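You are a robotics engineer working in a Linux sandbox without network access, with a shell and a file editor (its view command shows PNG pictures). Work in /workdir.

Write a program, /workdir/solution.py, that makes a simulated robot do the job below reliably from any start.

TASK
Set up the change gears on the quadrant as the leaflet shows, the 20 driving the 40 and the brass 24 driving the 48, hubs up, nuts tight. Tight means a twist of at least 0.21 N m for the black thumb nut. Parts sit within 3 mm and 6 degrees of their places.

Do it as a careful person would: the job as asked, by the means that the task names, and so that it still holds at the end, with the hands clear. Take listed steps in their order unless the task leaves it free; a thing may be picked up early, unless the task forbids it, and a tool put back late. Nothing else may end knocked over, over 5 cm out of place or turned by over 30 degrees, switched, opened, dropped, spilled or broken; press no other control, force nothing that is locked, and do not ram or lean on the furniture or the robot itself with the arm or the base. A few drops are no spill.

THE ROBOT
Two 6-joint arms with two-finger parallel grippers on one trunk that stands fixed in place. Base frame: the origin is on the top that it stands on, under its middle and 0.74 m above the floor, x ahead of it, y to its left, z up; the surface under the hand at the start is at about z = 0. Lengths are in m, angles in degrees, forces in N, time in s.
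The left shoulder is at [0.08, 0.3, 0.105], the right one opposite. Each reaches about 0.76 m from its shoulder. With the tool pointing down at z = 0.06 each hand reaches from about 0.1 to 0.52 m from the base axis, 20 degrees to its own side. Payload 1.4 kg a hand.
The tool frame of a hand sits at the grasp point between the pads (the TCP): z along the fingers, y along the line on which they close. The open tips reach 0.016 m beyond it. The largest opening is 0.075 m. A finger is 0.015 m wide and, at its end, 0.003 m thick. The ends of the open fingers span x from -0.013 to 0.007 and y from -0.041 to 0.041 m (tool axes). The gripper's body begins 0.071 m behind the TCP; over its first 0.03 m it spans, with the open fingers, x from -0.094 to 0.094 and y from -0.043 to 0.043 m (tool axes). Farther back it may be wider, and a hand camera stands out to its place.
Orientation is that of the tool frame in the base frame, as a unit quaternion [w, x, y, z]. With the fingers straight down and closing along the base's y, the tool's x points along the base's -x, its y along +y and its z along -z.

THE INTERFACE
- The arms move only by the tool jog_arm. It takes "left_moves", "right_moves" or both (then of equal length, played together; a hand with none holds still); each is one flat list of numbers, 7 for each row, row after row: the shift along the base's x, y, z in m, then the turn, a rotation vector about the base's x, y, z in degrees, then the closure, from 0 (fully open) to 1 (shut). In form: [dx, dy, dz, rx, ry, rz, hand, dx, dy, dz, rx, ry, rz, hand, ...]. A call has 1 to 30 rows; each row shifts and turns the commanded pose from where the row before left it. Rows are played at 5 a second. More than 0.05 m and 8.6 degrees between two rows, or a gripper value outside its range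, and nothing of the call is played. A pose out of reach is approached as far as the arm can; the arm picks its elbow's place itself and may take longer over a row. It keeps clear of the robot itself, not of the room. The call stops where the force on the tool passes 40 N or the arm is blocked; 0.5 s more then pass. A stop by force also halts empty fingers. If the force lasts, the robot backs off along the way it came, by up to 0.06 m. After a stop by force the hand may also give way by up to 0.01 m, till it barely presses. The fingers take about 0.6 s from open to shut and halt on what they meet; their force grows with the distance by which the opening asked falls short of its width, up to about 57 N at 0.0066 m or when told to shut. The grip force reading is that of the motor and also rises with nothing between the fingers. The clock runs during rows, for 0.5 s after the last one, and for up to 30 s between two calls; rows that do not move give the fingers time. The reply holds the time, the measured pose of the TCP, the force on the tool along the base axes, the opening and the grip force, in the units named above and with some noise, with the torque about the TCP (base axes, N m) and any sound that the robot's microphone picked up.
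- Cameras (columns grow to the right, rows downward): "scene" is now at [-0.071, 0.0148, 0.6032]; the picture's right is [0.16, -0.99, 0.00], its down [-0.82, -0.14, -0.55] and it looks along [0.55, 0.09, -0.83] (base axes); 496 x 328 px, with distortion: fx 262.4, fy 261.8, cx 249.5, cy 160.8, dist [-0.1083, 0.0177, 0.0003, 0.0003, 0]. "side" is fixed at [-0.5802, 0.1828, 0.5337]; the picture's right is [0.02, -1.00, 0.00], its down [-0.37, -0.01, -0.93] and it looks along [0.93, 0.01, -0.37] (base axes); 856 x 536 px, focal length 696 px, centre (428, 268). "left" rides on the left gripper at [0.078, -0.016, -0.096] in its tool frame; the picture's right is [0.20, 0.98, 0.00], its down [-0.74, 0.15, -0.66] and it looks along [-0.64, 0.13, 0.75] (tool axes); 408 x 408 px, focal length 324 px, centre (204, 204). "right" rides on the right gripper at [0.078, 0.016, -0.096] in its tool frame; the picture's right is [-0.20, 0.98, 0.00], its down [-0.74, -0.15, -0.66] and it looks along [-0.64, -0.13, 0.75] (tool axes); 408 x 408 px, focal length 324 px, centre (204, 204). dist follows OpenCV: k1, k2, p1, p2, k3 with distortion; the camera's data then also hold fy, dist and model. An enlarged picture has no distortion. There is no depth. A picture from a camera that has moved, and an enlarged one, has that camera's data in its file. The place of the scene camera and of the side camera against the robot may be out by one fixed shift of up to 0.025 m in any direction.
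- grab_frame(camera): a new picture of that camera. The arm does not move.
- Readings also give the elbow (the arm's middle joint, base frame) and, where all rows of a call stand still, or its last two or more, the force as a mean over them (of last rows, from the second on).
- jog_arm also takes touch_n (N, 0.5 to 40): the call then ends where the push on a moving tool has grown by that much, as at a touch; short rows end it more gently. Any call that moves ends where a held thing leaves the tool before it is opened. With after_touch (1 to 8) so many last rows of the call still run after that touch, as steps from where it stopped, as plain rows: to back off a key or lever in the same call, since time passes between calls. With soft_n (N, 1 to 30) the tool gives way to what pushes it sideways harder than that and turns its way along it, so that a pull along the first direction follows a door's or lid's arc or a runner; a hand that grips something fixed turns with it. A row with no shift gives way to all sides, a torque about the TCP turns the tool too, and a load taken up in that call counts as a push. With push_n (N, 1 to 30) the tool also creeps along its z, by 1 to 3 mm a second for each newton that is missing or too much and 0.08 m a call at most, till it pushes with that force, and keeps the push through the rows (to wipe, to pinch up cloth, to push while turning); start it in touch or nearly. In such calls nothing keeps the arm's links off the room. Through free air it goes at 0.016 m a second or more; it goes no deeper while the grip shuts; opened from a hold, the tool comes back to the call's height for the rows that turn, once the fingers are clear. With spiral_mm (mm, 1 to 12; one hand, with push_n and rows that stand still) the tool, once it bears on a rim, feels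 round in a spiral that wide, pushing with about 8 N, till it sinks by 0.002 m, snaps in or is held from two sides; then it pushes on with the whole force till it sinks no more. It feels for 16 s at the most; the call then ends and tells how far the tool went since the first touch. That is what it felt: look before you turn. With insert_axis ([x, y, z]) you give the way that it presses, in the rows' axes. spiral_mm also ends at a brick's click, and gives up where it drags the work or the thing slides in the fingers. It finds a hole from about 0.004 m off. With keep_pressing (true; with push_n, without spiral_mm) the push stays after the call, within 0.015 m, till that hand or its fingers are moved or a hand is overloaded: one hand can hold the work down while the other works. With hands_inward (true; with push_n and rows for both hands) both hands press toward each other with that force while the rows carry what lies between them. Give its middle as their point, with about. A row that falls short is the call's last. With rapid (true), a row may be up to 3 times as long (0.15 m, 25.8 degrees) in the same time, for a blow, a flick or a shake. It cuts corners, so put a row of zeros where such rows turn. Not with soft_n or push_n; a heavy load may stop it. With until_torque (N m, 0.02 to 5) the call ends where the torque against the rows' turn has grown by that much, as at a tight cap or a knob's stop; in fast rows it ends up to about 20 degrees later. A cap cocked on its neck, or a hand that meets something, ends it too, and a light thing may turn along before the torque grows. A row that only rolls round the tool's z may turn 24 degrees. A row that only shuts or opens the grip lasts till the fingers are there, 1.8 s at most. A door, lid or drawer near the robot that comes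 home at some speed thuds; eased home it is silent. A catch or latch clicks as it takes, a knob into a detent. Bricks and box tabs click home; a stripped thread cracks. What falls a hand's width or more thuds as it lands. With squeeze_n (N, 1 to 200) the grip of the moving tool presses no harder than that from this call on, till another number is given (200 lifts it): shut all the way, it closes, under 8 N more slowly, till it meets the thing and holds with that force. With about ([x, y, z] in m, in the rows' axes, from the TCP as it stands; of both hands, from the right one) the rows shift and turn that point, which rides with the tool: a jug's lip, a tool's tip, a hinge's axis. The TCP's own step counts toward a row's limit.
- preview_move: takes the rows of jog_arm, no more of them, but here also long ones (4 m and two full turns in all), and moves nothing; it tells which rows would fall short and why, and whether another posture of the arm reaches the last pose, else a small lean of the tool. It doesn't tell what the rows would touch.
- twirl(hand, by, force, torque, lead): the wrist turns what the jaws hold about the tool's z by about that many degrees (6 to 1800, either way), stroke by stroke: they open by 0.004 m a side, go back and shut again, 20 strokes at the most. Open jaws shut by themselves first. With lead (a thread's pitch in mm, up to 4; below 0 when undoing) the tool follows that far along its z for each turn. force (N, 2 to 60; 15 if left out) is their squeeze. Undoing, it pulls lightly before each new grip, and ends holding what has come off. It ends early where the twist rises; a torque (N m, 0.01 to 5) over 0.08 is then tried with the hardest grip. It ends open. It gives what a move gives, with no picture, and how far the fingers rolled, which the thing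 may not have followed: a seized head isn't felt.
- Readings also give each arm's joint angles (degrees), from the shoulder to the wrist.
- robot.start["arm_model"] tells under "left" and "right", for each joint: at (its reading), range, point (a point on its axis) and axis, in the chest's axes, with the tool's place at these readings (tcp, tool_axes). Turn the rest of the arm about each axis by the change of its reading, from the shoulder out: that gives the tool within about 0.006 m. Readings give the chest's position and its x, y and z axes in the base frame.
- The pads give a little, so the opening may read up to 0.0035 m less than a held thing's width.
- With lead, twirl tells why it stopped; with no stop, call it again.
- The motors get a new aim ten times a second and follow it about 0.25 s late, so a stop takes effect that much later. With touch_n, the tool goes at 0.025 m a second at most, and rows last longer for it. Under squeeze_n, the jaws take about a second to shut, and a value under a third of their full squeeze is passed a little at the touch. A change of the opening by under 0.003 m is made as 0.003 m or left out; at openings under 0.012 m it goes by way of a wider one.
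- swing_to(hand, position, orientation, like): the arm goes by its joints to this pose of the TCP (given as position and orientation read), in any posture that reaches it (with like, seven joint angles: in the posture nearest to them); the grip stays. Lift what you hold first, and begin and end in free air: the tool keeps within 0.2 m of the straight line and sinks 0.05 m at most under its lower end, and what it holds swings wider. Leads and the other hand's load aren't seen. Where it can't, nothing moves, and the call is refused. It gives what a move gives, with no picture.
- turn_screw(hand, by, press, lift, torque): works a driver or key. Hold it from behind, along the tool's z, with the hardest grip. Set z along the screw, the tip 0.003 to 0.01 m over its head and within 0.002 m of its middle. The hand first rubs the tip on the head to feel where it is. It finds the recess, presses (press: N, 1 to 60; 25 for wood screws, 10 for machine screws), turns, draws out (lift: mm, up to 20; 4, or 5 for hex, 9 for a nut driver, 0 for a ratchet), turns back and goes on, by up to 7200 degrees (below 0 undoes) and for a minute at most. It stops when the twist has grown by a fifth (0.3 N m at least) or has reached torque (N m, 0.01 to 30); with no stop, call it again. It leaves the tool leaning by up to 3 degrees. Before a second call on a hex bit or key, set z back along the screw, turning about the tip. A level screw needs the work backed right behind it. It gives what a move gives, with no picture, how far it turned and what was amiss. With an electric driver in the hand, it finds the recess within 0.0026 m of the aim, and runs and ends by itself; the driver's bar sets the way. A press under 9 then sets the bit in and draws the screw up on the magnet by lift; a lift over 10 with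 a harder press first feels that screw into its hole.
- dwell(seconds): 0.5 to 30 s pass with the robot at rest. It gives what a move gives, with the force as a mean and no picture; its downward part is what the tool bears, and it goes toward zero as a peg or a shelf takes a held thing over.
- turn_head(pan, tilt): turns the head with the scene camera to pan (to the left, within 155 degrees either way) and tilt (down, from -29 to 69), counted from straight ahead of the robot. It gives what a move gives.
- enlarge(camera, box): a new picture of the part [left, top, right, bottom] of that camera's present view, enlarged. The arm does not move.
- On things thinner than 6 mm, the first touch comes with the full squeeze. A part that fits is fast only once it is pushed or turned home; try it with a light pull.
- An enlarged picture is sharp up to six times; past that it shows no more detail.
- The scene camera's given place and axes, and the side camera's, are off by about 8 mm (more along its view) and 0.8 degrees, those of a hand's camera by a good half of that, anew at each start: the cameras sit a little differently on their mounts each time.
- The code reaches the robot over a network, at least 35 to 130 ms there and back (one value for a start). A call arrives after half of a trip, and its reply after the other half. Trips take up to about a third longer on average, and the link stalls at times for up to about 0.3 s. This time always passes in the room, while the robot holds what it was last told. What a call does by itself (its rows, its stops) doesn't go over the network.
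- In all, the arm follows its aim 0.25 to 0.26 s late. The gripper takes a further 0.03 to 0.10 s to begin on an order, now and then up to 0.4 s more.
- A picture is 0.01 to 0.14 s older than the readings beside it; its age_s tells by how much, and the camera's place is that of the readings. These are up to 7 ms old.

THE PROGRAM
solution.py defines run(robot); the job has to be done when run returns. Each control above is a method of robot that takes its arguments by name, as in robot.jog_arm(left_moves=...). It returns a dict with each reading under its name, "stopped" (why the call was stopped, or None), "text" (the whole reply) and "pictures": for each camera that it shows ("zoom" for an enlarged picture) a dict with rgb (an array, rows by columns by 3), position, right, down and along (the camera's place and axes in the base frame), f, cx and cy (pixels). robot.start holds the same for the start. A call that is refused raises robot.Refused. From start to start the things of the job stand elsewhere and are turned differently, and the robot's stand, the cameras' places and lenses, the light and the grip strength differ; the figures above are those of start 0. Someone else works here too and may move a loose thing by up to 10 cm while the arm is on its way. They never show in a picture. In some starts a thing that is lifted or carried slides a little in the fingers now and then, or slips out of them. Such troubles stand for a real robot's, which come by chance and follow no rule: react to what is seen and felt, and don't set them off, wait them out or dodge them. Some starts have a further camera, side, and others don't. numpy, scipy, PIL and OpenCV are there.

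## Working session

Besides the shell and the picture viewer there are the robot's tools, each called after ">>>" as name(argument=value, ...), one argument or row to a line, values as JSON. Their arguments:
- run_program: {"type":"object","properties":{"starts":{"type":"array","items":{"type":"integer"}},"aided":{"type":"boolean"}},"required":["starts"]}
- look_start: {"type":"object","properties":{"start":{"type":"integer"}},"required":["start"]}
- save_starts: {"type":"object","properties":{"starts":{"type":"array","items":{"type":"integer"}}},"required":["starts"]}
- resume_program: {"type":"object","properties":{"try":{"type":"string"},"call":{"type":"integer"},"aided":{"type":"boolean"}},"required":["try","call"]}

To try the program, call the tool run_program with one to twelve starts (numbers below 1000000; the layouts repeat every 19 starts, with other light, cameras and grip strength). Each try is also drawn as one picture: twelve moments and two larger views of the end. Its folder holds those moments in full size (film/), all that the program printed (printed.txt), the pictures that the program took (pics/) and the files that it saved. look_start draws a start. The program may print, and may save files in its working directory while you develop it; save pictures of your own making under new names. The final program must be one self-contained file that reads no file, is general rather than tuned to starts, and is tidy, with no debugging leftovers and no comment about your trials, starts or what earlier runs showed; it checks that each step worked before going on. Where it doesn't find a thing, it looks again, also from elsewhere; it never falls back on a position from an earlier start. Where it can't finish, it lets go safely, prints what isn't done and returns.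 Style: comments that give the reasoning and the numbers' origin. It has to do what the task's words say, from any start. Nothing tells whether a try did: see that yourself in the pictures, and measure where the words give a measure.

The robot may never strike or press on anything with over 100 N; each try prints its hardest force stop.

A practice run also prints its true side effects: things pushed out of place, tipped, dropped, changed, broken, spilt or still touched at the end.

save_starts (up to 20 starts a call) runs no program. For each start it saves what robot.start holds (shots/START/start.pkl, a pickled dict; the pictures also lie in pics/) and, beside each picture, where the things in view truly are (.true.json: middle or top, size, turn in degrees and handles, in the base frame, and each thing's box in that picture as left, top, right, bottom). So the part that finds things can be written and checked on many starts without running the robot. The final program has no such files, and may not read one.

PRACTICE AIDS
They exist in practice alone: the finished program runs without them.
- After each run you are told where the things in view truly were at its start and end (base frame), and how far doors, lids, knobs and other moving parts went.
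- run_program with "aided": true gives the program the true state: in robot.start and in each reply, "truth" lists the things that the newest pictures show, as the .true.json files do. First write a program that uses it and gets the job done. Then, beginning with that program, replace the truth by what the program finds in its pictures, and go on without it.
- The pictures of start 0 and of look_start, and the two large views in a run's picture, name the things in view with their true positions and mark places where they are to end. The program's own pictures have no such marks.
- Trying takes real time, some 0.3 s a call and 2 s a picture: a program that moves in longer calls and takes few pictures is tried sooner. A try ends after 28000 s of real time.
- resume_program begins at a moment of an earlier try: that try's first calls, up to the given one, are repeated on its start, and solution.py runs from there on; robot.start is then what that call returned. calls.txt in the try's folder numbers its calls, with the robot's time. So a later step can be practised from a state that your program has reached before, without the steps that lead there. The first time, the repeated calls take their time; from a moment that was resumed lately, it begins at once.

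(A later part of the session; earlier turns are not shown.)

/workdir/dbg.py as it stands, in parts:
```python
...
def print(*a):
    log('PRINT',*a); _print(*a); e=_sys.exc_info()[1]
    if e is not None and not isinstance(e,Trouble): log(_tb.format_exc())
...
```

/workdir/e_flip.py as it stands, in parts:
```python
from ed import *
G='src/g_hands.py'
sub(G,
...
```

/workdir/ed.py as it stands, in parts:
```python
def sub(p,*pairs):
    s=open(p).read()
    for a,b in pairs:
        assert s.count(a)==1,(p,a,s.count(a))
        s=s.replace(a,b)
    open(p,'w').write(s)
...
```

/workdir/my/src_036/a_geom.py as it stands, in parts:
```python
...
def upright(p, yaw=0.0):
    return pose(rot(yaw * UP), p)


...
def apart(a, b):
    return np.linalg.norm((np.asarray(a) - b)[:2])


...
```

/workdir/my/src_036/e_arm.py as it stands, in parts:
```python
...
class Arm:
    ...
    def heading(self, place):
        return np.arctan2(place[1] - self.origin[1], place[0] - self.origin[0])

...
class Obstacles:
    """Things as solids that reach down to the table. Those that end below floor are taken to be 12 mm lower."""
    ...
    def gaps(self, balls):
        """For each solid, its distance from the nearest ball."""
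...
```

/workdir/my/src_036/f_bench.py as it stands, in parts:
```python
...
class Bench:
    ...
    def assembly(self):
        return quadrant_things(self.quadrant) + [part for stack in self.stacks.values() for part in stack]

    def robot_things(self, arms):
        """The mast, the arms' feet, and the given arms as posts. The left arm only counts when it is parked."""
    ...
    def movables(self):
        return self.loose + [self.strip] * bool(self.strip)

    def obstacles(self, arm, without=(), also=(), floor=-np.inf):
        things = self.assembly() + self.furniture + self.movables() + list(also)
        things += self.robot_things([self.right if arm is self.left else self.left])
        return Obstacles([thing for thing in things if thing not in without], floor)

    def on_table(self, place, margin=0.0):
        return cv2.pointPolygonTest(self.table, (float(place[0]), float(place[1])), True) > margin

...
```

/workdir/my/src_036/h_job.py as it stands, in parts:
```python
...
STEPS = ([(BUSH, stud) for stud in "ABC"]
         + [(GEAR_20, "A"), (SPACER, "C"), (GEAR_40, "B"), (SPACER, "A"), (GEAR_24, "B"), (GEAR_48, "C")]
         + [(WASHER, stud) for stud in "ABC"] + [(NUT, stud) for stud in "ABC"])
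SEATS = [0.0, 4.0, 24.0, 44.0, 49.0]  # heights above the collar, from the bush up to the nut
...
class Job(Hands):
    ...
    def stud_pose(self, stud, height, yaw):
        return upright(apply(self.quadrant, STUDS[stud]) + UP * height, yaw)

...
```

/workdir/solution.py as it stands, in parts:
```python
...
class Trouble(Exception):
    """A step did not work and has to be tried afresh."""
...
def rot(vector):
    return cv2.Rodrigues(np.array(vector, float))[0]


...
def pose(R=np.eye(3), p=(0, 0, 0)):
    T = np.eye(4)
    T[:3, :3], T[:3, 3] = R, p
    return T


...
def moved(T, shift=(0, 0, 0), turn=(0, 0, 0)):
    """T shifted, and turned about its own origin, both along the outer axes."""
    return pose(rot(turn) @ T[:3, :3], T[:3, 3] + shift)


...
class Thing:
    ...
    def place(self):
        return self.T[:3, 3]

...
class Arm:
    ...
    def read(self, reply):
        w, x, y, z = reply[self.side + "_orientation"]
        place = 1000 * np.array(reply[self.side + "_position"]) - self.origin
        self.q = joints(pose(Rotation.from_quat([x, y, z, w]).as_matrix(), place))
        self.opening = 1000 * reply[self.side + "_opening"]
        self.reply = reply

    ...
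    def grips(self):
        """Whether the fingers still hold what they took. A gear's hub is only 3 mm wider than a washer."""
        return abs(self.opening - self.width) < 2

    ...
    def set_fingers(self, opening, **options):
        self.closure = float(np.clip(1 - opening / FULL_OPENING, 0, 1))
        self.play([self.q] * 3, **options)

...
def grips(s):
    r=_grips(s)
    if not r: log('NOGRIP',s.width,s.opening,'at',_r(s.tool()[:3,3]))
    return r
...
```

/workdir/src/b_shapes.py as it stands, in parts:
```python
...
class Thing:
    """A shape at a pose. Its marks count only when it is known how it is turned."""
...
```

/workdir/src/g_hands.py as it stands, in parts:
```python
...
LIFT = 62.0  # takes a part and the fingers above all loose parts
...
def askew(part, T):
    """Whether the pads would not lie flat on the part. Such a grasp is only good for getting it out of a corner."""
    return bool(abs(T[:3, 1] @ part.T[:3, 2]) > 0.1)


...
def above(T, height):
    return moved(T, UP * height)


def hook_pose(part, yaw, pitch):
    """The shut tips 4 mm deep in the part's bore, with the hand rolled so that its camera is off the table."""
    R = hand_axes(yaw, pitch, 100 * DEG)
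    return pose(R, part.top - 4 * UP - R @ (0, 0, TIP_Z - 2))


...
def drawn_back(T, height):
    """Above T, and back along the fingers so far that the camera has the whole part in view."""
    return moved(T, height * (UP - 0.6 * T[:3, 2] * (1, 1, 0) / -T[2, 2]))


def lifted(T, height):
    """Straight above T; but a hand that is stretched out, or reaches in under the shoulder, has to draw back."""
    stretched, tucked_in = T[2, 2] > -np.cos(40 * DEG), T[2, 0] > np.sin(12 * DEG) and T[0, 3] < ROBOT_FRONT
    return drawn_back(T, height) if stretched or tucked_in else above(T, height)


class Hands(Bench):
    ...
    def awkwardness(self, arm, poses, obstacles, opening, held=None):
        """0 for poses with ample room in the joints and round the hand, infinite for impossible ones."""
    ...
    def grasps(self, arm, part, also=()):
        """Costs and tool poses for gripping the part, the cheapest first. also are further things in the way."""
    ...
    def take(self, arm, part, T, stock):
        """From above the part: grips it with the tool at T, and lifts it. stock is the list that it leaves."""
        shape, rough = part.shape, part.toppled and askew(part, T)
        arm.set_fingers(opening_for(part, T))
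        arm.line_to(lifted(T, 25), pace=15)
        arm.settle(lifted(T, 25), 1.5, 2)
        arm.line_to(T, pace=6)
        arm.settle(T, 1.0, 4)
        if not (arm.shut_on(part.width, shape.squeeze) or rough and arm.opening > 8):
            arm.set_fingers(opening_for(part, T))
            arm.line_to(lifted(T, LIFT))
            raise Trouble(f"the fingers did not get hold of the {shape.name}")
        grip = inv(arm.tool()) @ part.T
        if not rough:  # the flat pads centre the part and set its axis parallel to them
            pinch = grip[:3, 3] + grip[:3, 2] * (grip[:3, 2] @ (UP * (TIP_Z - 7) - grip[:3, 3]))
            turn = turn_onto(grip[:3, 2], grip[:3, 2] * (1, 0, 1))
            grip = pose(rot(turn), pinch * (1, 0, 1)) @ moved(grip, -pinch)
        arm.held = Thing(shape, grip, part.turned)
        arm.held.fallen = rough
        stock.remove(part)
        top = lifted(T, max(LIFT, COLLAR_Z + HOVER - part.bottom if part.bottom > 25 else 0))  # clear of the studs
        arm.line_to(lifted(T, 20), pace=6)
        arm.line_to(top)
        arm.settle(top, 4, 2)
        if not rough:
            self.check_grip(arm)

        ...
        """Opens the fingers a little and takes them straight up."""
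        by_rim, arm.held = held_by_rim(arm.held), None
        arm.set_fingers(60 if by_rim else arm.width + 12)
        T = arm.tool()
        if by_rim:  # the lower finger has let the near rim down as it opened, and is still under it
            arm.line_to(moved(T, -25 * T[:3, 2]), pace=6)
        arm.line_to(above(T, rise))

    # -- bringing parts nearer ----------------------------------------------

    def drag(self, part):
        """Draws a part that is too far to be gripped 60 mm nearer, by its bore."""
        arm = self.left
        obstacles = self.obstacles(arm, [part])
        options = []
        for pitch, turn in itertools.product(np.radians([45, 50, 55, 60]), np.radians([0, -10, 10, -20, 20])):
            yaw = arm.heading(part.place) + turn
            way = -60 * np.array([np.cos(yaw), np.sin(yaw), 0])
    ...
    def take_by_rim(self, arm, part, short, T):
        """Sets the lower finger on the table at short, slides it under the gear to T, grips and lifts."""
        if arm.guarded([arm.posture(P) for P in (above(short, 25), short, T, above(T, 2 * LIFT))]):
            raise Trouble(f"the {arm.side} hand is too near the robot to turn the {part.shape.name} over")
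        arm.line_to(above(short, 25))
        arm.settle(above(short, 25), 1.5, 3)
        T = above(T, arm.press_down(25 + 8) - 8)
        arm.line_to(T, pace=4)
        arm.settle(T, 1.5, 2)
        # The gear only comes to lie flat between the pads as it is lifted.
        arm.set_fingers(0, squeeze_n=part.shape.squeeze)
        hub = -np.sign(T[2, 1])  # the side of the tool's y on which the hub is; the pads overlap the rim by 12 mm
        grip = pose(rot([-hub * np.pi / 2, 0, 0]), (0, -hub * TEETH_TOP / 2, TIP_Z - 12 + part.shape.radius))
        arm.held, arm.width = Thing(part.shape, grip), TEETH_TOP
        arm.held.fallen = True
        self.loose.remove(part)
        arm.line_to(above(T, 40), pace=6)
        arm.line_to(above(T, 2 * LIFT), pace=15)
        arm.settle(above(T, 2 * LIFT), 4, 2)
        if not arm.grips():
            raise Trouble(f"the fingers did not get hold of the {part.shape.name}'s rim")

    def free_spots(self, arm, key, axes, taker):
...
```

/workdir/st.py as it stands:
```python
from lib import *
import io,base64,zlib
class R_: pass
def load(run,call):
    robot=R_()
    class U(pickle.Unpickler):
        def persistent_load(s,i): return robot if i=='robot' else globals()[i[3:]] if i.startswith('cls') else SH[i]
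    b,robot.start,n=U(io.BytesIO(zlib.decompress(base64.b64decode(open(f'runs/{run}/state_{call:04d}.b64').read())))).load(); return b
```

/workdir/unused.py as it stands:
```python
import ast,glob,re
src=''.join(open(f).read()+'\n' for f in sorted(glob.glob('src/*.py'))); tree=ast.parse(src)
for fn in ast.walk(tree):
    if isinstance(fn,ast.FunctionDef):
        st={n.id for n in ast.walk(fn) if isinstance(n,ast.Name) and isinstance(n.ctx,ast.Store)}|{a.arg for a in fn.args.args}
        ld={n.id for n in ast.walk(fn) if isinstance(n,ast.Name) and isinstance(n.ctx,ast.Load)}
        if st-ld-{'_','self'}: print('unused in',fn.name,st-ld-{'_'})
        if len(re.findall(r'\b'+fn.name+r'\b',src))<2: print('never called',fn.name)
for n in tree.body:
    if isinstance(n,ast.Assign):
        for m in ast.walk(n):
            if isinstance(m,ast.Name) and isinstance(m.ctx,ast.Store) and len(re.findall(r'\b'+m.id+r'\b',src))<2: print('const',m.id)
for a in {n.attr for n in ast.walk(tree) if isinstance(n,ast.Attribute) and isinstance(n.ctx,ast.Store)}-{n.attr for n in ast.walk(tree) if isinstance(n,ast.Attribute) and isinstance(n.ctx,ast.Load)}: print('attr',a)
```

View /workdir/my/far1.jpg

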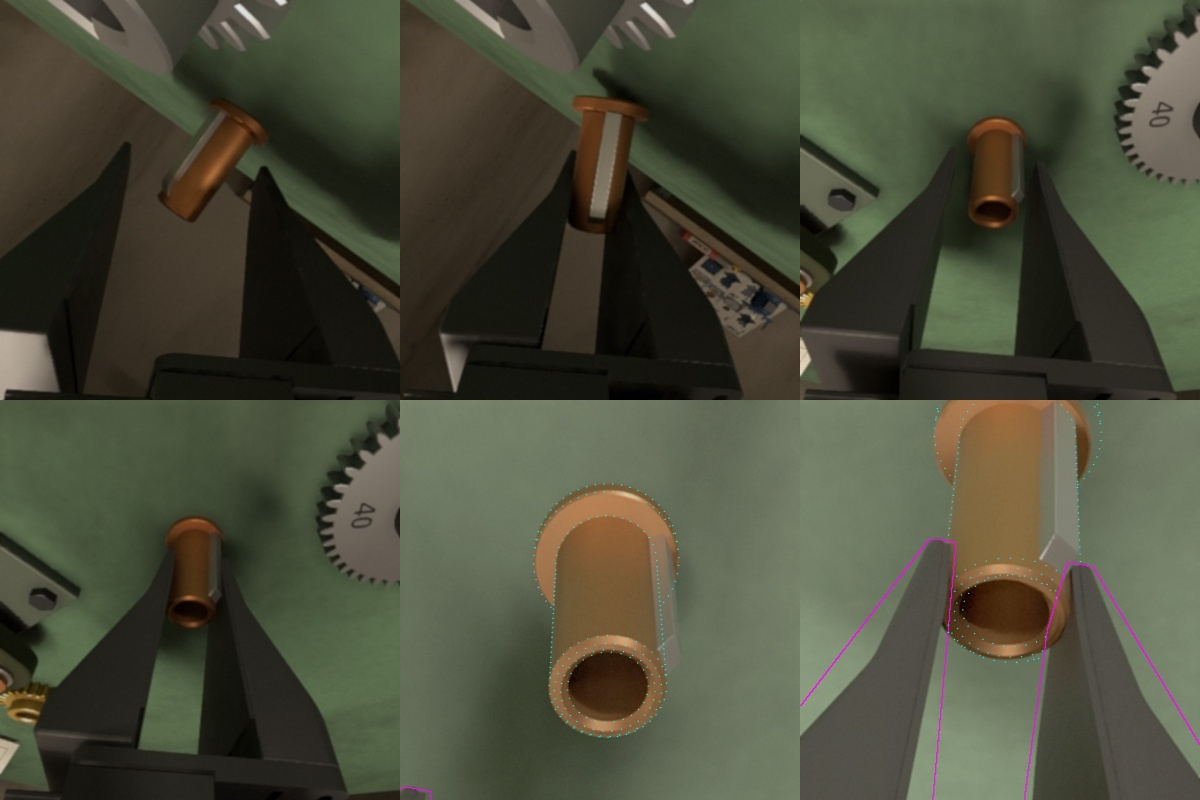

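```bash
cd /workdir && python3 - <<'EOF'
from ed import *
sub('src/g_hands.py',
('''    """Whether the pads would not lie flat on the part. Such a grasp is only good for getting it out of a corner."""
''','''    """Whether the pads would not lie flat on the part. Such a grasp is only good for getting it to a better place."""
'''),
('''    # -- bringing parts nearer ----------------------------------------------
''','''    # -- moving parts that cannot be used as they lie -----------------------
'''),
('''            grip = pose(rot(turn), pinch * (1, 0, 1)) @ moved(grip, -pinch)
''','''            grip = pose(rot(turn), pinch * (1, 0, 1)) @ moved(grip, -pinch)
'''),
('''        if not rough:  # the flat pads centre the part and set its axis parallel to them
''','''        if not rough:  # the flat pads centre the part where they pinch it, and set its axis parallel to them
'''))
sub('src/g_hands.py',('''        # The gear only comes to lie flat between the pads as it is lifted.
        arm.set_fingers(0, squeeze_n=part.shape.squeeze)
''','''        arm.set_fingers(0, squeeze_n=part.shape.squeeze)
'''),
('''        if not arm.grips():
            raise Trouble(f"the fingers did not get hold of the {part.shape.name}'s rim")
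''','''        if not arm.grips():  # only now that it hangs free can the gear lie flat between the pads
            raise Trouble(f"the fingers did not get hold of the {part.shape.name}'s rim")
'''))
EOF
cat > final.sh <<'EOF'
#!/bin/bash
cd /workdir; python3 - <<'PY'
import glob
parts=[open(f).read().strip('\n') for f in sorted(glob.glob('src/*.py'))]
open('solution.py','w').write('\n\n\n'.join(parts)+'\n')
PY
python3 -m py_compile solution.py && wc -l solution.py
EOF
chmod +x final.sh; awk 'length>120{print FILENAME": "FNR}' src/*.py; python3 unused.py; ./mk.sh; (sed -n '5p' my/firsts.txt | ./fk.sh 0.015 3) 2>&1 | tail -3 | cut -c1-200; ./final.sh; rm -rf my/src_038; cp -r src my/src_038; cp solution.py my/solution_038.py; nproc; cat lib.py | head -20; cat my/firsts.txt | tr '\n' ' '; grep -n "open(\|import \|print(" solution.py
```

```text
never called run
020_start139 done 15 t 2385 calls 1098 relays 8 right 0 drags 0 limits 0 drops 5 troubles 5
2413 solution.py
2
import glob,pickle,time,json,os
exec(''.join(open(f).read() for f in sorted(glob.glob('/workdir/src/[a-z]_*.py'))))
from mont import mont

K={'keyed bush':BUSH,'red gear spacer':SPACER,'gear washer':WASHER,'black thumb nut':NUT,'forty tooth gear':GEAR_40,'forty-eight tooth gear':GEAR_48,'twenty-four tooth gear':GEAR_24,'twenty tooth gear':GEAR_20,'thirty-two tooth gear':GEAR_32}
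def campose(p): return pose(Rotation.from_matrix(np.array([p['right'],p['down'],p['along']]).T).as_matrix(),1000*np.array(p['position']))
def bright(rgb): return (255*(rgb[:,:,::-1]/255.)**.6).astype(np.uint8)
def draw(v,things,im=None,col=(255,255,0)):
    im=bright(v.rgb) if im is None else im
    u,n=v.project(visible_edges(things,v.eye))
    for p in u[v.shows(u)]: cv2.circle(im,tuple((p*16).astype(int)),10,col,-1,cv2.LINE_AA,4)
    return im
SH={s.name:s for s in list(globals().values()) if isinstance(s,Shape)}
def views(run):
    for n,call,rgb,f,c,VT,cov,things,T,sigma,res in pickle.load(open(f'runs/{run}/views.pkl','rb')):
        if n==0: continue
        v=View(dict(rgb=rgb,f=f,cx=c[0]+.5,cy=c[1]+.5),VT); v.covered=cov
        yield n,v,[Thing(SH[a],b,c) for a,b,c in things],T,sigma,res
def o6(A,B): return (offset(A,B)*[1,1,1,57.3,57.3,57.3]).round(1).tolist()
020_start134 45 020_start136 41 020_start137 40 020_start138 41 020_start139 41 020_start140 41 020_start141 41 020_start142 41 020_start143 40 020_start144 41 020_start145 44 020_start151 99 022_start152 41 022_start153 45 022_start154 41 022_start156 40 022_start158 41 022_start162 40 022_start165 41 022_start166 40 022_start167 41 022_start168 45 022_start169 44 022_start170 45 11:import itertools
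13:import cv2
14:import numpy as np
15:from scipy import ndimage
16:from scipy.optimize import least_squares
17:from scipy.spatial import cKDTree
18:from scipy.spatial.transform import Rotation
2385:                print(f"Trouble: {trouble}")
2411:            print(f"Stopped: {trouble}")
2413:    print("Not done: " + ", ".join(left) if left else "The change gears are set up and the nuts are tight.")
```

```bash
cd /workdir && cat > t46.py <<'EOF'
from st import *
import random,sys,copy
random.seed(3); runs={}
for d in sorted(glob.glob('runs/03[026]_start*')): runs[int(d.split('start')[1])%19]=d
n=bad=dr=0
for rep in range(4):
 for lay,d in sorted(runs.items()):
  call=int(sorted(glob.glob(d+'/state_*'))[0][-8:-4]); b=load(d[5:],call)
  for shape,stud in STEPS:
    parts=[p for p in b.loose if p.shape is shape]
    if not parts: break
    p=min(parts,key=lambda p:apart(p.place,b.quadrant[:3,3])); home=p.place.copy()
    ob=Obstacles([t for t in b.assembly()+b.furniture+b.movables()+b.robot_things([]) if t is not p])
    for _ in range(50):
        a=random.uniform(0,6.283); c=home*(1,1,0)+random.uniform(50,100)*np.array([np.cos(a),np.sin(a),0])
        if b.on_table(c,shape.radius+20) and ob.gaps(np.array([[*c,shape.radius]])).min()>15: break
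    p.T=upright(c); n+=1
    if not (b.grasps(b.left,p) or b.grasps(b.right,p)):
        arm=b.left; o=b.obstacles(arm,[p]); ok=False
        for pitch,turn in itertools.product(np.radians([45,50,55,60]),np.radians([0,-10,10,-20,20])):
            yaw=arm.heading(c)+turn; way=-60*np.array([np.cos(yaw),np.sin(yaw),0]); T=hook_pose(p,yaw,pitch)
            ok|=b.awkwardness(arm,[T,above(T,12),drawn_back(T,LIFT),moved(T,way)],o,0)<np.inf
        dr+=ok; bad+=not ok
        if not ok:
            things=[t for t in b.assembly()+b.furniture+b.movables()+b.robot_things([]) if t is not p]
            near=sorted((round(Obstacles([t]).gaps(np.array([[*c,shape.radius]])).min()),t.shape.name[:6]) for t in things)[:2]
            print('BAD',lay,shape.name,stud,home[:2].round(),c[:2].round(),'r',round(apart(c,arm.origin+arm.errors[6:9])),near,flush=True)
    b.loose.remove(p); st=b.stacks[stud]; st.append(Thing(shape,b.stud_pose(stud,SEATS[len(st)],0)))
  print(lay,n,'drag',dr,'bad',bad,flush=True)
EOF
OMP_NUM_THREADS=1 nohup nice -n 19 python3 t46.py > my/t46.out 2>&1 &
sleep 20; cat my/t46.out
```

```text
0 15 drag 0 bad 0
1 30 drag 0 bad 0
```

>>> run_program(
  starts=[342,343,344,345,346,347,348,349,350,351,352,353],
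  aided=false,
)

```text
start 342: the program ran to its end; ended at 2287 s after 1224 calls; force stops 0; side effects: none; picture: runs/038_start342/film.png
truly, at the start (base frame, m): keyed bush middle [0.324, 0.422, 0.022], turned -97.0 degrees; gear washer middle [0.242, -0.023, 0.023], turned -142.0 degrees; keyed bush middle [0.4, 0.309, 0.022], turned 38.0 degrees; gear washer middle [0.204, -0.053, 0.023], turned -142.0 degrees; keyed bush middle [0.333, 0.273, 0.022], turned 61.0 degrees; gear washer middle [0.167, -0.083, 0.023], turned -142.0 degrees; twenty tooth gear middle [0.574, 0.445, 0.01], turned 73.0 degrees; forty tooth gear middle [0.496, 0.365, 0.01], turned 119.0 degrees; twenty-four tooth gear middle [0.517, 0.132, 0.01], turned 42.0 degrees; forty-eight tooth gear middle [0.325, -0.085, 0.01], turned -126.0 degrees; red gear spacer middle [0.179, -0.182, 0.01], turned -141.0 degrees; red gear spacer middle [0.449, 0.045, 0.01], turned -76.0 degrees; black thumb nut middle [0.287, 0.034, 0.009], turned 21.0 degrees; black thumb nut middle [0.395, -0.002, 0.009], turned -144.0 degrees; black thumb nut middle [0.252, -0.162, 0.009], turned 41.0 degrees; peg strip middle [0.204, -0.053, 0.012], turned -142.0 degrees
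truly, at the end (base frame, m): keyed bush middle [0.328, 0.102, 0.056], turned 160.0 degrees; gear washer middle [0.42, 0.193, 0.081], turned -53.0 degrees; keyed bush middle [0.368, 0.163, 0.056], turned 140.0 degrees; gear washer middle [0.368, 0.163, 0.081], turned -7.0 degrees; keyed bush middle [0.42, 0.193, 0.056], turned 147.0 degrees; gear washer middle [0.328, 0.102, 0.081], turned -96.0 degrees; twenty tooth gear middle [0.421, 0.193, 0.048], turned 146.0 degrees; forty tooth gear middle [0.368, 0.163, 0.048], turned 138.0 degrees; twenty-four tooth gear middle [0.368, 0.163, 0.068], turned 140.0 degrees; forty-eight tooth gear middle [0.328, 0.102, 0.068], turned 161.0 degrees; red gear spacer middle [0.421, 0.193, 0.068], turned 147.0 degrees; red gear spacer middle [0.329, 0.102, 0.048], turned 160.0 degrees; black thumb nut middle [0.42, 0.193, 0.093], turned 129.0 degrees; black thumb nut middle [0.368, 0.163, 0.093], turned -57.0 degrees; black thumb nut middle [0.328, 0.102, 0.093], turned 142.0 degrees; peg strip middle [0.203, -0.053, 0.012], turned -142.0 degrees
Trouble: the 20-tooth gear is not seen in the hand
The change gears are set up and the nuts are tight.

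start 343: the program ran to its end; ended at 2464 s after 1300 calls; force stops 0; side effects: none; picture: runs/038_start343/film.png
truly, at the start (base frame, m): keyed bush middle [0.464, 0.361, 0.022], turned 36.0 degrees; gear washer middle [0.176, -0.021, 0.023], turned -155.0 degrees; keyed bush middle [0.592, 0.196, 0.022], turned -151.0 degrees; gear washer middle [0.132, -0.041, 0.023], turned -155.0 degrees; keyed bush middle [0.344, 0.297, 0.022], turned 163.0 degrees; gear washer middle [0.089, -0.062, 0.023], turned -155.0 degrees; forty tooth gear middle [0.497, 0.239, 0.01], turned -114.0 degrees; twenty-four tooth gear middle [0.432, 0.049, 0.01], turned 173.0 degrees; forty-eight tooth gear middle [0.281, -0.114, 0.01], turned -136.0 degrees; red gear spacer middle [0.365, -0.012, 0.01], turned 121.0 degrees; red gear spacer middle [0.074, 0.07, 0.01], turned -148.0 degrees; black thumb nut middle [0.021, -0.146, 0.009], turned 103.0 degrees; black thumb nut middle [0.16, -0.223, 0.009], turned -152.0 degrees; black thumb nut middle [0.417, 0.18, 0.009], turned -168.0 degrees; thirty-two tooth gear middle [0.651, 0.24, 0.01], turned -132.0 degrees; gear leaflet middle [0.541, -0.097, 0.133], turned -133.0 degrees
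truly, at the end (base frame, m): keyed bush middle [0.333, 0.127, 0.056], turned -142.0 degrees; gear washer middle [0.385, 0.158, 0.081], turned -80.0 degrees; keyed bush middle [0.293, 0.066, 0.056], turned 154.0 degrees; gear washer middle [0.332, 0.128, 0.081], turned -95.0 degrees; keyed bush middle [0.385, 0.158, 0.056], turned 143.0 degrees; gear washer middle [0.293, 0.067, 0.081], turned -110.0 degrees; twenty tooth gear middle [0.385, 0.157, 0.048], turned 145.0 degrees; forty tooth gear middle [0.332, 0.127, 0.048], turned -141.0 degrees; twenty-four tooth gear middle [0.333, 0.128, 0.068], turned -141.0 degrees; forty-eight tooth gear middle [0.293, 0.066, 0.068], turned 153.0 degrees; red gear spacer middle [0.293, 0.066, 0.048], turned 153.0 degrees; red gear spacer middle [0.385, 0.158, 0.068], turned 145.0 degrees; black thumb nut middle [0.293, 0.066, 0.093], turned -86.0 degrees; black thumb nut middle [0.332, 0.127, 0.093], turned 21.0 degrees; black thumb nut middle [0.385, 0.158, 0.093], turned -122.0 degrees; gear leaflet middle [0.541, -0.097, 0.133], turned -133.0 degrees
Trouble: the left arm stopped in row 16 (left hand): the held thing left the tool; the commanded pose is now the measured one
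Trouble: the left arm stopped in row 7 (left hand): the held thing left the tool; the commanded pose is now the measured one
The change gears are set up and the nuts are tight.

start 344: the program ran to its end; ended at 3495 s after 1775 calls; force stops 0; side effects: none; picture: runs/038_start344/film.png
truly, at the start (base frame, m): keyed bush middle [0.518, 0.07, 0.022], turned 59.0 degrees; gear washer middle [0.226, 0.031, 0.023], turned -146.0 degrees; keyed bush middle [0.279, 0.346, 0.022], turned -106.0 degrees; gear washer middle [0.186, 0.004, 0.023], turned -146.0 degrees; keyed bush middle [0.638, 0.286, 0.022], turned 131.0 degrees; gear washer middle [0.147, -0.023, 0.023], turned -146.0 degrees; twenty tooth gear middle [0.423, 0.552, 0.01], turned -47.0 degrees; forty tooth gear middle [0.722, 0.495, 0.01], turned 146.0 degrees; twenty-four tooth gear middle [0.545, 0.218, 0.01], turned -79.0 degrees; forty-eight tooth gear middle [0.359, -0.038, 0.01], turned -126.0 degrees; red gear spacer middle [0.317, -0.278, 0.01], turned -42.0 degrees; red gear spacer middle [0.127, -0.123, 0.01], turned 39.0 degrees; black thumb nut middle [0.302, 0.234, 0.009], turned 106.0 degrees; black thumb nut middle [0.222, 0.203, 0.009], turned -29.0 degrees; black thumb nut middle [0.221, -0.109, 0.009], turned -59.0 degrees; thirty-two tooth gear middle [0.721, 0.311, 0.01], turned -132.0 degrees
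truly, at the end (base frame, m): keyed bush middle [0.455, 0.228, 0.056], turned 153.0 degrees; gear washer middle [0.456, 0.228, 0.081], turned -146.0 degrees; keyed bush middle [0.403, 0.198, 0.056], turned 179.0 degrees; gear washer middle [0.403, 0.198, 0.081], turned -11.0 degrees; keyed bush middle [0.364, 0.137, 0.056], turned 150.0 degrees; gear washer middle [0.364, 0.137, 0.081], turned -102.0 degrees; twenty tooth gear middle [0.456, 0.228, 0.048], turned 154.0 degrees; forty tooth gear middle [0.403, 0.199, 0.048], turned 179.0 degrees; twenty-four tooth gear middle [0.403, 0.198, 0.068], turned 179.0 degrees; forty-eight tooth gear middle [0.364, 0.138, 0.068], turned 150.0 degrees; red gear spacer middle [0.456, 0.228, 0.068], turned 154.0 degrees; red gear spacer middle [0.364, 0.138, 0.048], turned 150.0 degrees; black thumb nut middle [0.455, 0.228, 0.093], turned 133.0 degrees; black thumb nut middle [0.403, 0.198, 0.093], turned 44.0 degrees; black thumb nut middle [0.364, 0.137, 0.093], turned 51.0 degrees; peg strip middle [0.186, 0.004, 0.012], turned -146.0 degrees
Trouble: the right hand's camera did not find the quadrant
Trouble: the right hand's camera did not find the quadrant
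Trouble: the right hand's camera did not find the quadrant
Trouble: the right hand's camera did not find the quadrant
Trouble: the right hand's camera did not find the quadrant
Trouble: the right hand's camera did not find the quadrant
Trouble: the right hand's camera did not find the quadrant
Trouble: the right hand's camera did not find the quadrant
Trouble: the right hand's camera did not find the quadrant
Trouble: the right hand's camera did not find the quadrant
Trouble: the right hand's camera did not find the quadrant
The change gears are set up and the nuts are tight.

start 345: the program ran to its end; ended at 2381 s after 1252 calls; force stops 0; side effects: none; picture: runs/038_start345/film.png
truly, at the start (base frame, m): keyed bush middle [0.473, 0.496, 0.022], turned 160.0 degrees; gear washer middle [0.317, 0.069, 0.023], turned -138.0 degrees; keyed bush middle [0.459, 0.358, 0.022], turned 55.0 degrees; gear washer middle [0.281, 0.037, 0.023], turned -138.0 degrees; keyed bush middle [0.617, 0.23, 0.022], turned -178.0 degrees; gear washer middle [0.246, 0.005, 0.023], turned -138.0 degrees; twenty tooth gear middle [0.28, 0.388, 0.01], turned 43.0 degrees; forty tooth gear middle [0.667, 0.462, 0.01], turned -76.0 degrees; twenty-four tooth gear middle [0.534, 0.16, 0.01], turned 7.0 degrees; forty-eight tooth gear middle [0.345, -0.055, 0.01], turned -129.0 degrees; red gear spacer middle [0.278, 0.168, 0.01], turned -67.0 degrees; red gear spacer middle [0.253, -0.248, 0.01], turned -137.0 degrees; black thumb nut middle [0.332, 0.271, 0.009], turned -129.0 degrees; black thumb nut middle [0.082, -0.042, 0.009], turned 137.0 degrees; black thumb nut middle [0.151, 0.17, 0.009], turned 10.0 degrees; peg strip middle [0.281, 0.037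, 0.012], turned -138.0 degrees
truly, at the end (base frame, m): keyed bush middle [0.364, 0.137, 0.056], turned 137.0 degrees; gear washer middle [0.456, 0.228, 0.081], turned -33.0 degrees; keyed bush middle [0.456, 0.228, 0.056], turned 155.0 degrees; gear washer middle [0.403, 0.198, 0.081], turned -108.0 degrees; keyed bush middle [0.403, 0.198, 0.056], turned 163.0 degrees; gear washer middle [0.364, 0.137, 0.081], turned -108.0 degrees; twenty tooth gear middle [0.456, 0.228, 0.048], turned 155.0 degrees; forty tooth gear middle [0.403, 0.198, 0.048], turned 160.0 degrees; twenty-four tooth gear middle [0.403, 0.198, 0.068], turned 163.0 degrees; forty-eight tooth gear middle [0.364, 0.138, 0.068], turned 135.0 degrees; red gear spacer middle [0.364, 0.137, 0.048], turned 136.0 degrees; red gear spacer middle [0.456, 0.228, 0.068], turned 155.0 degrees; black thumb nut middle [0.455, 0.228, 0.093], turned -73.0 degrees; black thumb nut middle [0.364, 0.137, 0.093], turned 142.0 degrees; black thumb nut middle [0.403, 0.198, 0.093], turned 92.0 degrees; peg strip middle [0.281, 0.037, 0.012], turned -138.0 degrees
Trouble: the nut is not seen in the hand
The change gears are set up and the nuts are tight.

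start 346: the program ran to its end; ended at 2562 s after 1322 calls; force stops 0; side effects: none; picture: runs/038_start346/film.png
truly, at the start (base frame, m): keyed bush middle [0.468, 0.292, 0.022], turned -71.0 degrees; gear washer middle [0.19, 0.038, 0.023], turned -146.0 degrees; keyed bush middle [0.577, 0.525, 0.022], turned -73.0 degrees; gear washer middle [0.151, 0.011, 0.023], turned -146.0 degrees; keyed bush middle [0.444, 0.513, 0.022], turned -32.0 degrees; gear washer middle [0.111, -0.016, 0.023], turned -146.0 degrees; twenty tooth gear middle [0.519, 0.335, 0.01], turned -23.0 degrees; forty tooth gear middle [0.692, 0.46, 0.01], turned -30.0 degrees; twenty-four tooth gear middle [0.58, 0.41, 0.01], turned -153.0 degrees; forty-eight tooth gear middle [0.319, -0.069, 0.01], turned 130.0 degrees; red gear spacer middle [0.242, 0.12, 0.01], turned -105.0 degrees; red gear spacer middle [0.316, -0.27, 0.01], turned -8.0 degrees; black thumb nut middle [0.258, 0.192, 0.009], turned -83.0 degrees; black thumb nut middle [0.5, 0.092, 0.009], turned -110.0 degrees; black thumb nut middle [0.236, -0.12, 0.009], turned -90.0 degrees; peg strip middle [0.151, 0.011, 0.012], turned -146.0 degrees
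truly, at the end (base frame, m): keyed bush middle [0.455, 0.228, 0.056], turned -177.0 degrees; gear washer middle [0.455, 0.229, 0.081], turned -56.0 degrees; keyed bush middle [0.364, 0.137, 0.056], turned 149.0 degrees; gear washer middle [0.403, 0.198, 0.081], turned -11.0 degrees; keyed bush middle [0.403, 0.198, 0.056], turned 176.0 degrees; gear washer middle [0.364, 0.138, 0.081], turned -86.0 degrees; twenty tooth gear middle [0.456, 0.228, 0.048], turned -178.0 degrees; forty tooth gear middle [0.403, 0.198, 0.048], turned 174.0 degrees; twenty-four tooth gear middle [0.403, 0.198, 0.068], turned 175.0 degrees; forty-eight tooth gear middle [0.364, 0.138, 0.068], turned 151.0 degrees; red gear spacer middle [0.364, 0.137, 0.048], turned 148.0 degrees; red gear spacer middle [0.455, 0.228, 0.068], turned -177.0 degrees; black thumb nut middle [0.455, 0.228, 0.093], turned 5.0 degrees; black thumb nut middle [0.403, 0.198, 0.093], turned -60.0 degrees; black thumb nut middle [0.364, 0.137, 0.093], turned -21.0 degrees; peg strip middle [0.15, 0.011, 0.012], turned -146.0 degrees
Trouble: the 20-tooth gear sticks on stud A
The change gears are set up and the nuts are tight.

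start 347: the program ran to its end; ended at 2251 s after 1169 calls; force stops 0; side effects: none; picture: runs/038_start347/film.png
truly, at the start (base frame, m): keyed bush middle [0.574, 0.496, 0.022], turned -69.0 degrees; gear washer middle [0.204, 0.03, 0.023], turned -118.0 degrees; keyed bush middle [0.429, 0.379, 0.022], turned -16.0 degrees; gear washer middle [0.182, -0.012, 0.023], turned -118.0 degrees; keyed bush middle [0.532, 0.167, 0.022], turned 120.0 degrees; gear washer middle [0.16, -0.055, 0.023], turned -118.0 degrees; twenty tooth gear middle [0.215, 0.13, 0.01], turned 52.0 degrees; forty tooth gear middle [0.585, 0.333, 0.01], turned 49.0 degrees; twenty-four tooth gear middle [0.489, 0.06, 0.01], turned -74.0 degrees; forty-eight tooth gear middle [0.378, -0.028, 0.01], turned 148.0 degrees; red gear spacer middle [0.221, -0.168, 0.01], turned 136.0 degrees; red gear spacer middle [0.298, -0.139, 0.01], turned -92.0 degrees; black thumb nut middle [0.553, 0.24, 0.009], turned 39.0 degrees; black thumb nut middle [0.324, 0.093, 0.009], turned 29.0 degrees; black thumb nut middle [0.225, 0.299, 0.009], turned -164.0 degrees; peg strip middle [0.182, -0.012, 0.012], turned -118.0 degrees
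truly, at the end (base frame, m): keyed bush middle [0.363, 0.137, 0.056], turned 154.0 degrees; gear washer middle [0.456, 0.229, 0.081], turned -42.0 degrees; keyed bush middle [0.403, 0.198, 0.056], turned -180.0 degrees; gear washer middle [0.403, 0.197, 0.081], turned -12.0 degrees; keyed bush middle [0.456, 0.229, 0.056], turned 173.0 degrees; gear washer middle [0.363, 0.137, 0.081], turned -73.0 degrees; twenty tooth gear middle [0.456, 0.229, 0.048], turned 173.0 degrees; forty tooth gear middle [0.403, 0.199, 0.048], turned 179.0 degrees; twenty-four tooth gear middle [0.404, 0.198, 0.068], turned 180.0 degrees; forty-eight tooth gear middle [0.363, 0.137, 0.068], turned 157.0 degrees; red gear spacer middle [0.456, 0.228, 0.068], turned 172.0 degrees; red gear spacer middle [0.363, 0.137, 0.048], turned 155.0 degrees; black thumb nut middle [0.403, 0.198, 0.093], turned 128.0 degrees; black thumb nut middle [0.455, 0.228, 0.093], turned -152.0 degrees; black thumb nut middle [0.364, 0.137, 0.093], turned -146.0 degrees; peg strip middle [0.182, -0.012, 0.012], turned -117.0 degrees
The change gears are set up and the nuts are tight.

start 348: the program ran to its end; ended at 2402 s after 1205 calls; force stops 0; side effects: none; picture: runs/038_start348/film.png
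truly, at the start (base frame, m): keyed bush middle [0.33, 0.271, 0.022], turned -42.0 degrees; gear washer middle [0.25, 0.004, 0.023], turned -132.0 degrees; keyed bush middle [0.511, 0.29, 0.022], turned 158.0 degrees; gear washer middle [0.218, -0.031, 0.023], turned -132.0 degrees; keyed bush middle [0.607, 0.235, 0.022], turned 24.0 degrees; gear washer middle [0.186, -0.067, 0.023], turned -132.0 degrees; twenty tooth gear middle [0.441, 0.599, 0.01], turned -154.0 degrees; forty tooth gear middle [0.234, 0.246, 0.01], turned -65.0 degrees; twenty-four tooth gear middle [0.526, 0.094, 0.01], turned -32.0 degrees; forty-eight tooth gear middle [0.379, -0.019, 0.01], turned 115.0 degrees; red gear spacer middle [0.343, -0.199, 0.01], turned -23.0 degrees; red gear spacer middle [0.257, -0.097, 0.01], turned 84.0 degrees; black thumb nut middle [0.16, 0.029, 0.009], turned -13.0 degrees; black thumb nut middle [0.195, 0.111, 0.009], turned -5.0 degrees; black thumb nut middle [0.289, 0.159, 0.009], turned -113.0 degrees; peg strip middle [0.218, -0.031, 0.012], turned -132.0 degrees
truly, at the end (base frame, m): keyed bush middle [0.455, 0.228, 0.056], turned -174.0 degrees; keyed bush middle [0.403, 0.198, 0.056], turned 162.0 degrees; gear washer middle [0.403, 0.197, 0.081], turned 3.0 degrees; keyed bush middle [0.364, 0.137, 0.056], turned 153.0 degrees; gear washer middle [0.364, 0.138, 0.081], turned -87.0 degrees; twenty tooth gear middle [0.456, 0.229, 0.048], turned -174.0 degrees; forty tooth gear middle [0.403, 0.198, 0.048], turned 164.0 degrees; twenty-four tooth gear middle [0.403, 0.198, 0.068], turned 161.0 degrees; forty-eight tooth gear middle [0.364, 0.138, 0.068], turned 151.0 degrees; red gear spacer middle [0.456, 0.228, 0.068], turned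 -174.0 degrees; red gear spacer middle [0.364, 0.138, 0.048], turned 154.0 degrees; black thumb nut middle [0.364, 0.137, 0.093], turned 98.0 degrees; black thumb nut middle [0.403, 0.198, 0.093], turned 101.0 degrees; black thumb nut middle [0.455, 0.228, 0.093], turned -33.0 degrees; peg strip middle [0.217, -0.031, 0.012], turned -132.0 degrees; gear leaflet middle [0.6, -0.059, 0.133], turned -135.0 degrees
Trouble: the fingers did not get hold of the 24-tooth gear
The change gears are set up and the nuts are tight.

start 349: the program ran to its end; ended at 2392 s after 1241 calls; force stops 0; side effects: none; picture: runs/038_start349/film.png
truly, at the start (base frame, m): keyed bush middle [0.552, 0.3, 0.022], turned 102.0 degrees; gear washer middle [0.22, 0.095, 0.023], turned -116.0 degrees; keyed bush middle [0.377, 0.324, 0.022], turned -86.0 degrees; gear washer middle [0.199, 0.051, 0.023], turned -116.0 degrees; keyed bush middle [0.456, 0.36, 0.022], turned 82.0 degrees; gear washer middle [0.178, 0.008, 0.023], turned -116.0 degrees; twenty tooth gear middle [0.49, 0.108, 0.01], turned -84.0 degrees; forty tooth gear middle [0.583, 0.409, 0.01], turned -37.0 degrees; twenty-four tooth gear middle [0.359, 0.49, 0.01], turned 125.0 degrees; forty-eight tooth gear middle [0.376, -0.026, 0.01], turned -119.0 degrees; red gear spacer middle [0.295, 0.031, 0.01], turned 46.0 degrees; red gear spacer middle [0.154, -0.1, 0.01], turned -146.0 degrees; black thumb nut middle [0.291, 0.251, 0.009], turned 17.0 degrees; black thumb nut middle [0.197, -0.261, 0.009], turned -94.0 degrees; black thumb nut middle [0.283, -0.18, 0.009], turned -77.0 degrees; peg strip middle [0.199, 0.051, 0.012], turned -116.0 degrees
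truly, at the end (base frame, m): keyed bush middle [0.364, 0.137, 0.056], turned 139.0 degrees; gear washer middle [0.456, 0.229, 0.081], turned -56.0 degrees; keyed bush middle [0.456, 0.228, 0.056], turned -174.0 degrees; gear washer middle [0.402, 0.198, 0.081], turned -26.0 degrees; keyed bush middle [0.403, 0.198, 0.056], turned 153.0 degrees; gear washer middle [0.364, 0.137, 0.081], turned -71.0 degrees; twenty tooth gear middle [0.456, 0.228, 0.048], turned -173.0 degrees; forty tooth gear middle [0.403, 0.198, 0.048], turned 154.0 degrees; twenty-four tooth gear middle [0.403, 0.198, 0.068], turned 155.0 degrees; forty-eight tooth gear middle [0.363, 0.137, 0.068], turned 140.0 degrees; red gear spacer middle [0.364, 0.137, 0.048], turned 139.0 degrees; red gear spacer middle [0.455, 0.228, 0.068], turned -176.0 degrees; black thumb nut middle [0.455, 0.228, 0.093], turned 82.0 degrees; black thumb nut middle [0.364, 0.137, 0.093], turned 79.0 degrees; black thumb nut middle [0.403, 0.198, 0.093], turned 46.0 degrees; peg strip middle [0.199, 0.052, 0.012], turned -116.0 degrees
Trouble: the 20-tooth gear is not where it was
The change gears are set up and the nuts are tight.

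start 350: the program ran to its end; ended at 2248 s after 1189 calls; force stops 0; side effects: none; picture: runs/038_start350/film.png
truly, at the start (base frame, m): keyed bush middle [0.352, 0.537, 0.022], turned -125.0 degrees; gear washer middle [0.313, -0.059, 0.023], turned -163.0 degrees; keyed bush middle [0.462, 0.319, 0.022], turned -95.0 degrees; gear washer middle [0.268, -0.074, 0.023], turned -163.0 degrees; keyed bush middle [0.652, 0.481, 0.022], turned -92.0 degrees; gear washer middle [0.222, -0.088, 0.023], turned -163.0 degrees; twenty tooth gear middle [0.693, 0.424, 0.01], turned 30.0 degrees; forty tooth gear middle [0.328, 0.419, 0.01], turned 17.0 degrees; twenty-four tooth gear middle [0.554, 0.224, 0.01], turned 59.0 degrees; forty-eight tooth gear middle [0.391, 0.035, 0.01], turned 31.0 degrees; red gear spacer middle [0.127, -0.088, 0.01], turned -163.0 degrees; red gear spacer middle [0.333, -0.145, 0.01], turned 83.0 degrees; black thumb nut middle [0.223, 0.134, 0.009], turned -126.0 degrees; black thumb nut middle [0.165, 0.163, 0.009], turned -171.0 degrees; black thumb nut middle [0.108, -0.154, 0.009], turned -148.0 degrees; peg strip middle [0.268, -0.074, 0.012], turned -163.0 degrees
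truly, at the end (base frame, m): keyed bush middle [0.403, 0.198, 0.056], turned 161.0 degrees; gear washer middle [0.455, 0.229, 0.081], turned -133.0 degrees; keyed bush middle [0.456, 0.228, 0.056], turned -176.0 degrees; gear washer middle [0.404, 0.197, 0.081], turned -88.0 degrees; keyed bush middle [0.364, 0.137, 0.056], turned 146.0 degrees; gear washer middle [0.364, 0.138, 0.081], turned -118.0 degrees; twenty tooth gear middle [0.456, 0.228, 0.048], turned -178.0 degrees; forty tooth gear middle [0.403, 0.198, 0.048], turned 164.0 degrees; twenty-four tooth gear middle [0.403, 0.198, 0.068], turned 161.0 degrees; forty-eight tooth gear middle [0.364, 0.138, 0.068], turned 144.0 degrees; red gear spacer middle [0.456, 0.228, 0.068], turned -178.0 degrees; red gear spacer middle [0.364, 0.137, 0.048], turned 145.0 degrees; black thumb nut middle [0.455, 0.228, 0.093], turned -40.0 degrees; black thumb nut middle [0.403, 0.198, 0.093], turned -79.0 degrees; black thumb nut middle [0.364, 0.137, 0.093], turned -22.0 degrees; peg strip middle [0.268, -0.074, 0.012], turned -163.0 degrees
Trouble: the bush is not where it was
The change gears are set up and the nuts are tight.

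start 351: the program ran to its end; ended at 2193 s after 1118 calls; force stops 0; side effects: none; picture: runs/038_start351/film.png
truly, at the start (base frame, m): keyed bush middle [0.402, 0.192, 0.022], turned 120.0 degrees; gear washer middle [0.13, 0.142, 0.023], turned -150.0 degrees; keyed bush middle [0.569, 0.51, 0.022], turned 8.0 degrees; gear washer middle [0.089, 0.117, 0.023], turned -150.0 degrees; keyed bush middle [0.416, 0.368, 0.022], turned 108.0 degrees; gear washer middle [0.048, 0.093, 0.023], turned -150.0 degrees; twenty tooth gear middle [0.235, 0.198, 0.01], turned -152.0 degrees; forty tooth gear middle [0.5, 0.316, 0.01], turned 95.0 degrees; twenty-four tooth gear middle [0.362, 0.452, 0.01], turned -75.0 degrees; forty-eight tooth gear middle [0.276, 0.02, 0.01], turned -128.0 degrees; red gear spacer middle [0.102, -0.131, 0.01], turned -73.0 degrees; red gear spacer middle [0.128, -0.07, 0.01], turned -119.0 degrees; black thumb nut middle [0.337, 0.363, 0.01], turned 100.0 degrees; black thumb nut middle [0.204, 0.283, 0.009], turned 168.0 degrees; black thumb nut middle [0.185, 0.06, 0.009], turned 160.0 degrees; gear leaflet middle [0.581, 0.07, 0.133], turned -135.0 degrees
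truly, at the end (base frame, m): keyed bush middle [0.385, 0.299, 0.056], turned 175.0 degrees; gear washer middle [0.385, 0.3, 0.081], turned -120.0 degrees; keyed bush middle [0.293, 0.208, 0.056], turned 148.0 degrees; gear washer middle [0.332, 0.269, 0.081], turned 0.0 degrees; keyed bush middle [0.332, 0.269, 0.056], turned 169.0 degrees; gear washer middle [0.293, 0.208, 0.081], turned -134.0 degrees; twenty tooth gear middle [0.385, 0.299, 0.048], turned 175.0 degrees; forty tooth gear middle [0.332, 0.269, 0.048], turned 168.0 degrees; twenty-four tooth gear middle [0.332, 0.269, 0.068], turned 171.0 degrees; forty-eight tooth gear middle [0.293, 0.208, 0.068], turned 145.0 degrees; red gear spacer middle [0.385, 0.299, 0.068], turned 179.0 degrees; red gear spacer middle [0.293, 0.208, 0.048], turned 149.0 degrees; black thumb nut middle [0.385, 0.299, 0.093], turned 66.0 degrees; black thumb nut middle [0.332, 0.269, 0.093], turned -158.0 degrees; black thumb nut middle [0.293, 0.208, 0.093], turned -90.0 degrees; gear leaflet middle [0.581, 0.07, 0.133], turned -135.0 degrees
Trouble: the left arm has no clear way
The change gears are set up and the nuts are tight.

start 352: the program ran to its end; ended at 2391 s after 1251 calls; force stops 0; side effects: none; picture: runs/038_start352/film.png
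truly, at the start (base frame, m): keyed bush middle [0.54, 0.357, 0.022], turned -145.0 degrees; gear washer middle [0.289, -0.026, 0.023], turned -148.0 degrees; keyed bush middle [0.333, 0.297, 0.022], turned -54.0 degrees; gear washer middle [0.248, -0.051, 0.023], turned -148.0 degrees; keyed bush middle [0.626, 0.245, 0.022], turned 66.0 degrees; gear washer middle [0.208, -0.077, 0.023], turned -148.0 degrees; twenty tooth gear middle [0.275, 0.396, 0.01], turned -99.0 degrees; forty tooth gear middle [0.697, 0.443, 0.01], turned 5.0 degrees; twenty-four tooth gear middle [0.411, 0.437, 0.01], turned -133.0 degrees; forty-eight tooth gear middle [0.456, 0.055, 0.01], turned -56.0 degrees; red gear spacer middle [0.289, -0.216, 0.01], turned -13.0 degrees; red gear spacer middle [0.376, -0.086, 0.01], turned -40.0 degrees; black thumb nut middle [0.228, 0.044, 0.009], turned 96.0 degrees; black thumb nut middle [0.104, -0.152, 0.009], turned 165.0 degrees; black thumb nut middle [0.136, -0.056, 0.009], turned 140.0 degrees; peg strip middle [0.248, -0.051, 0.012], turned -148.0 degrees
truly, at the end (base frame, m): keyed bush middle [0.403, 0.198, 0.056], turned 163.0 degrees; gear washer middle [0.455, 0.229, 0.081], turned -133.0 degrees; keyed bush middle [0.456, 0.228, 0.056], turned 168.0 degrees; gear washer middle [0.403, 0.198, 0.081], turned -7.0 degrees; keyed bush middle [0.363, 0.137, 0.056], turned 148.0 degrees; gear washer middle [0.363, 0.137, 0.081], turned -103.0 degrees; twenty tooth gear middle [0.456, 0.228, 0.048], turned 168.0 degrees; forty tooth gear middle [0.403, 0.198, 0.048], turned 163.0 degrees; twenty-four tooth gear middle [0.403, 0.198, 0.068], turned 163.0 degrees; forty-eight tooth gear middle [0.363, 0.137, 0.068], turned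 150.0 degrees; red gear spacer middle [0.456, 0.228, 0.068], turned 168.0 degrees; red gear spacer middle [0.363, 0.137, 0.048], turned 147.0 degrees; black thumb nut middle [0.455, 0.228, 0.093], turned -144.0 degrees; black thumb nut middle [0.364, 0.137, 0.093], turned -56.0 degrees; black thumb nut middle [0.403, 0.198, 0.093], turned -86.0 degrees; peg strip middle [0.248, -0.051, 0.012], turned -148.0 degrees
Trouble: something is in the way on the table
The change gears are set up and the nuts are tight.

start 353: the program ran to its end; ended at 2609 s after 1336 calls; force stops 0; side effects: none; picture: runs/038_start353/film.png
truly, at the start (base frame, m): keyed bush middle [0.641, 0.401, 0.022], turned 117.0 degrees; gear washer middle [0.195, 0.056, 0.023], turned -149.0 degrees; keyed bush middle [0.198, 0.235, 0.022], turned -21.0 degrees; gear washer middle [0.154, 0.031, 0.023], turned -149.0 degrees; keyed bush middle [0.313, 0.255, 0.022], turned -40.0 degrees; gear washer middle [0.113, 0.006, 0.023], turned -149.0 degrees; twenty tooth gear middle [0.54, 0.299, 0.01], turned 34.0 degrees; forty tooth gear middle [0.492, 0.103, 0.01], turned -150.0 degrees; twenty-four tooth gear middle [0.495, 0.376, 0.01], turned 42.0 degrees; forty-eight tooth gear middle [0.313, -0.274, 0.01], turned 99.0 degrees; red gear spacer middle [0.45, -0.003, 0.01], turned -126.0 degrees; red gear spacer middle [0.304, 0.072, 0.01], turned -135.0 degrees; black thumb nut middle [0.218, -0.181, 0.009], turned -63.0 degrees; black thumb nut middle [0.311, 0.401, 0.009], turned -96.0 degrees; black thumb nut middle [0.356, 0.028, 0.009], turned 147.0 degrees; gear leaflet middle [0.643, -0.004, 0.133], turned -135.0 degrees
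truly, at the end (base frame, m): keyed bush middle [0.363, 0.137, 0.056], turned 136.0 degrees; gear washer middle [0.455, 0.228, 0.081], turned -129.0 degrees; keyed bush middle [0.403, 0.198, 0.056], turned -114.0 degrees; gear washer middle [0.403, 0.198, 0.081], turned -90.0 degrees; keyed bush middle [0.456, 0.229, 0.056], turned -151.0 degrees; gear washer middle [0.363, 0.137, 0.081], turned -104.0 degrees; twenty tooth gear middle [0.456, 0.229, 0.048], turned -153.0 degrees; forty tooth gear middle [0.403, 0.198, 0.048], turned -116.0 degrees; twenty-four tooth gear middle [0.403, 0.198, 0.068], turned -115.0 degrees; forty-eight tooth gear middle [0.363, 0.137, 0.068], turned 139.0 degrees; red gear spacer middle [0.456, 0.229, 0.068], turned -151.0 degrees; red gear spacer middle [0.363, 0.137, 0.048], turned 136.0 degrees; black thumb nut middle [0.364, 0.137, 0.093], turned 52.0 degrees; black thumb nut middle [0.403, 0.198, 0.093], turned -60.0 degrees; black thumb nut middle [0.455, 0.228, 0.093], turned -133.0 degrees; peg strip middle [0.154, 0.032, 0.012], turned -149.0 degrees
Trouble: the 20-tooth gear is not seen in the hand
Trouble: the left arm stopped in row 23 (left hand): the held thing left the tool; the commanded pose is now the measured one
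The change gears are set up and the nuts are tight.
```

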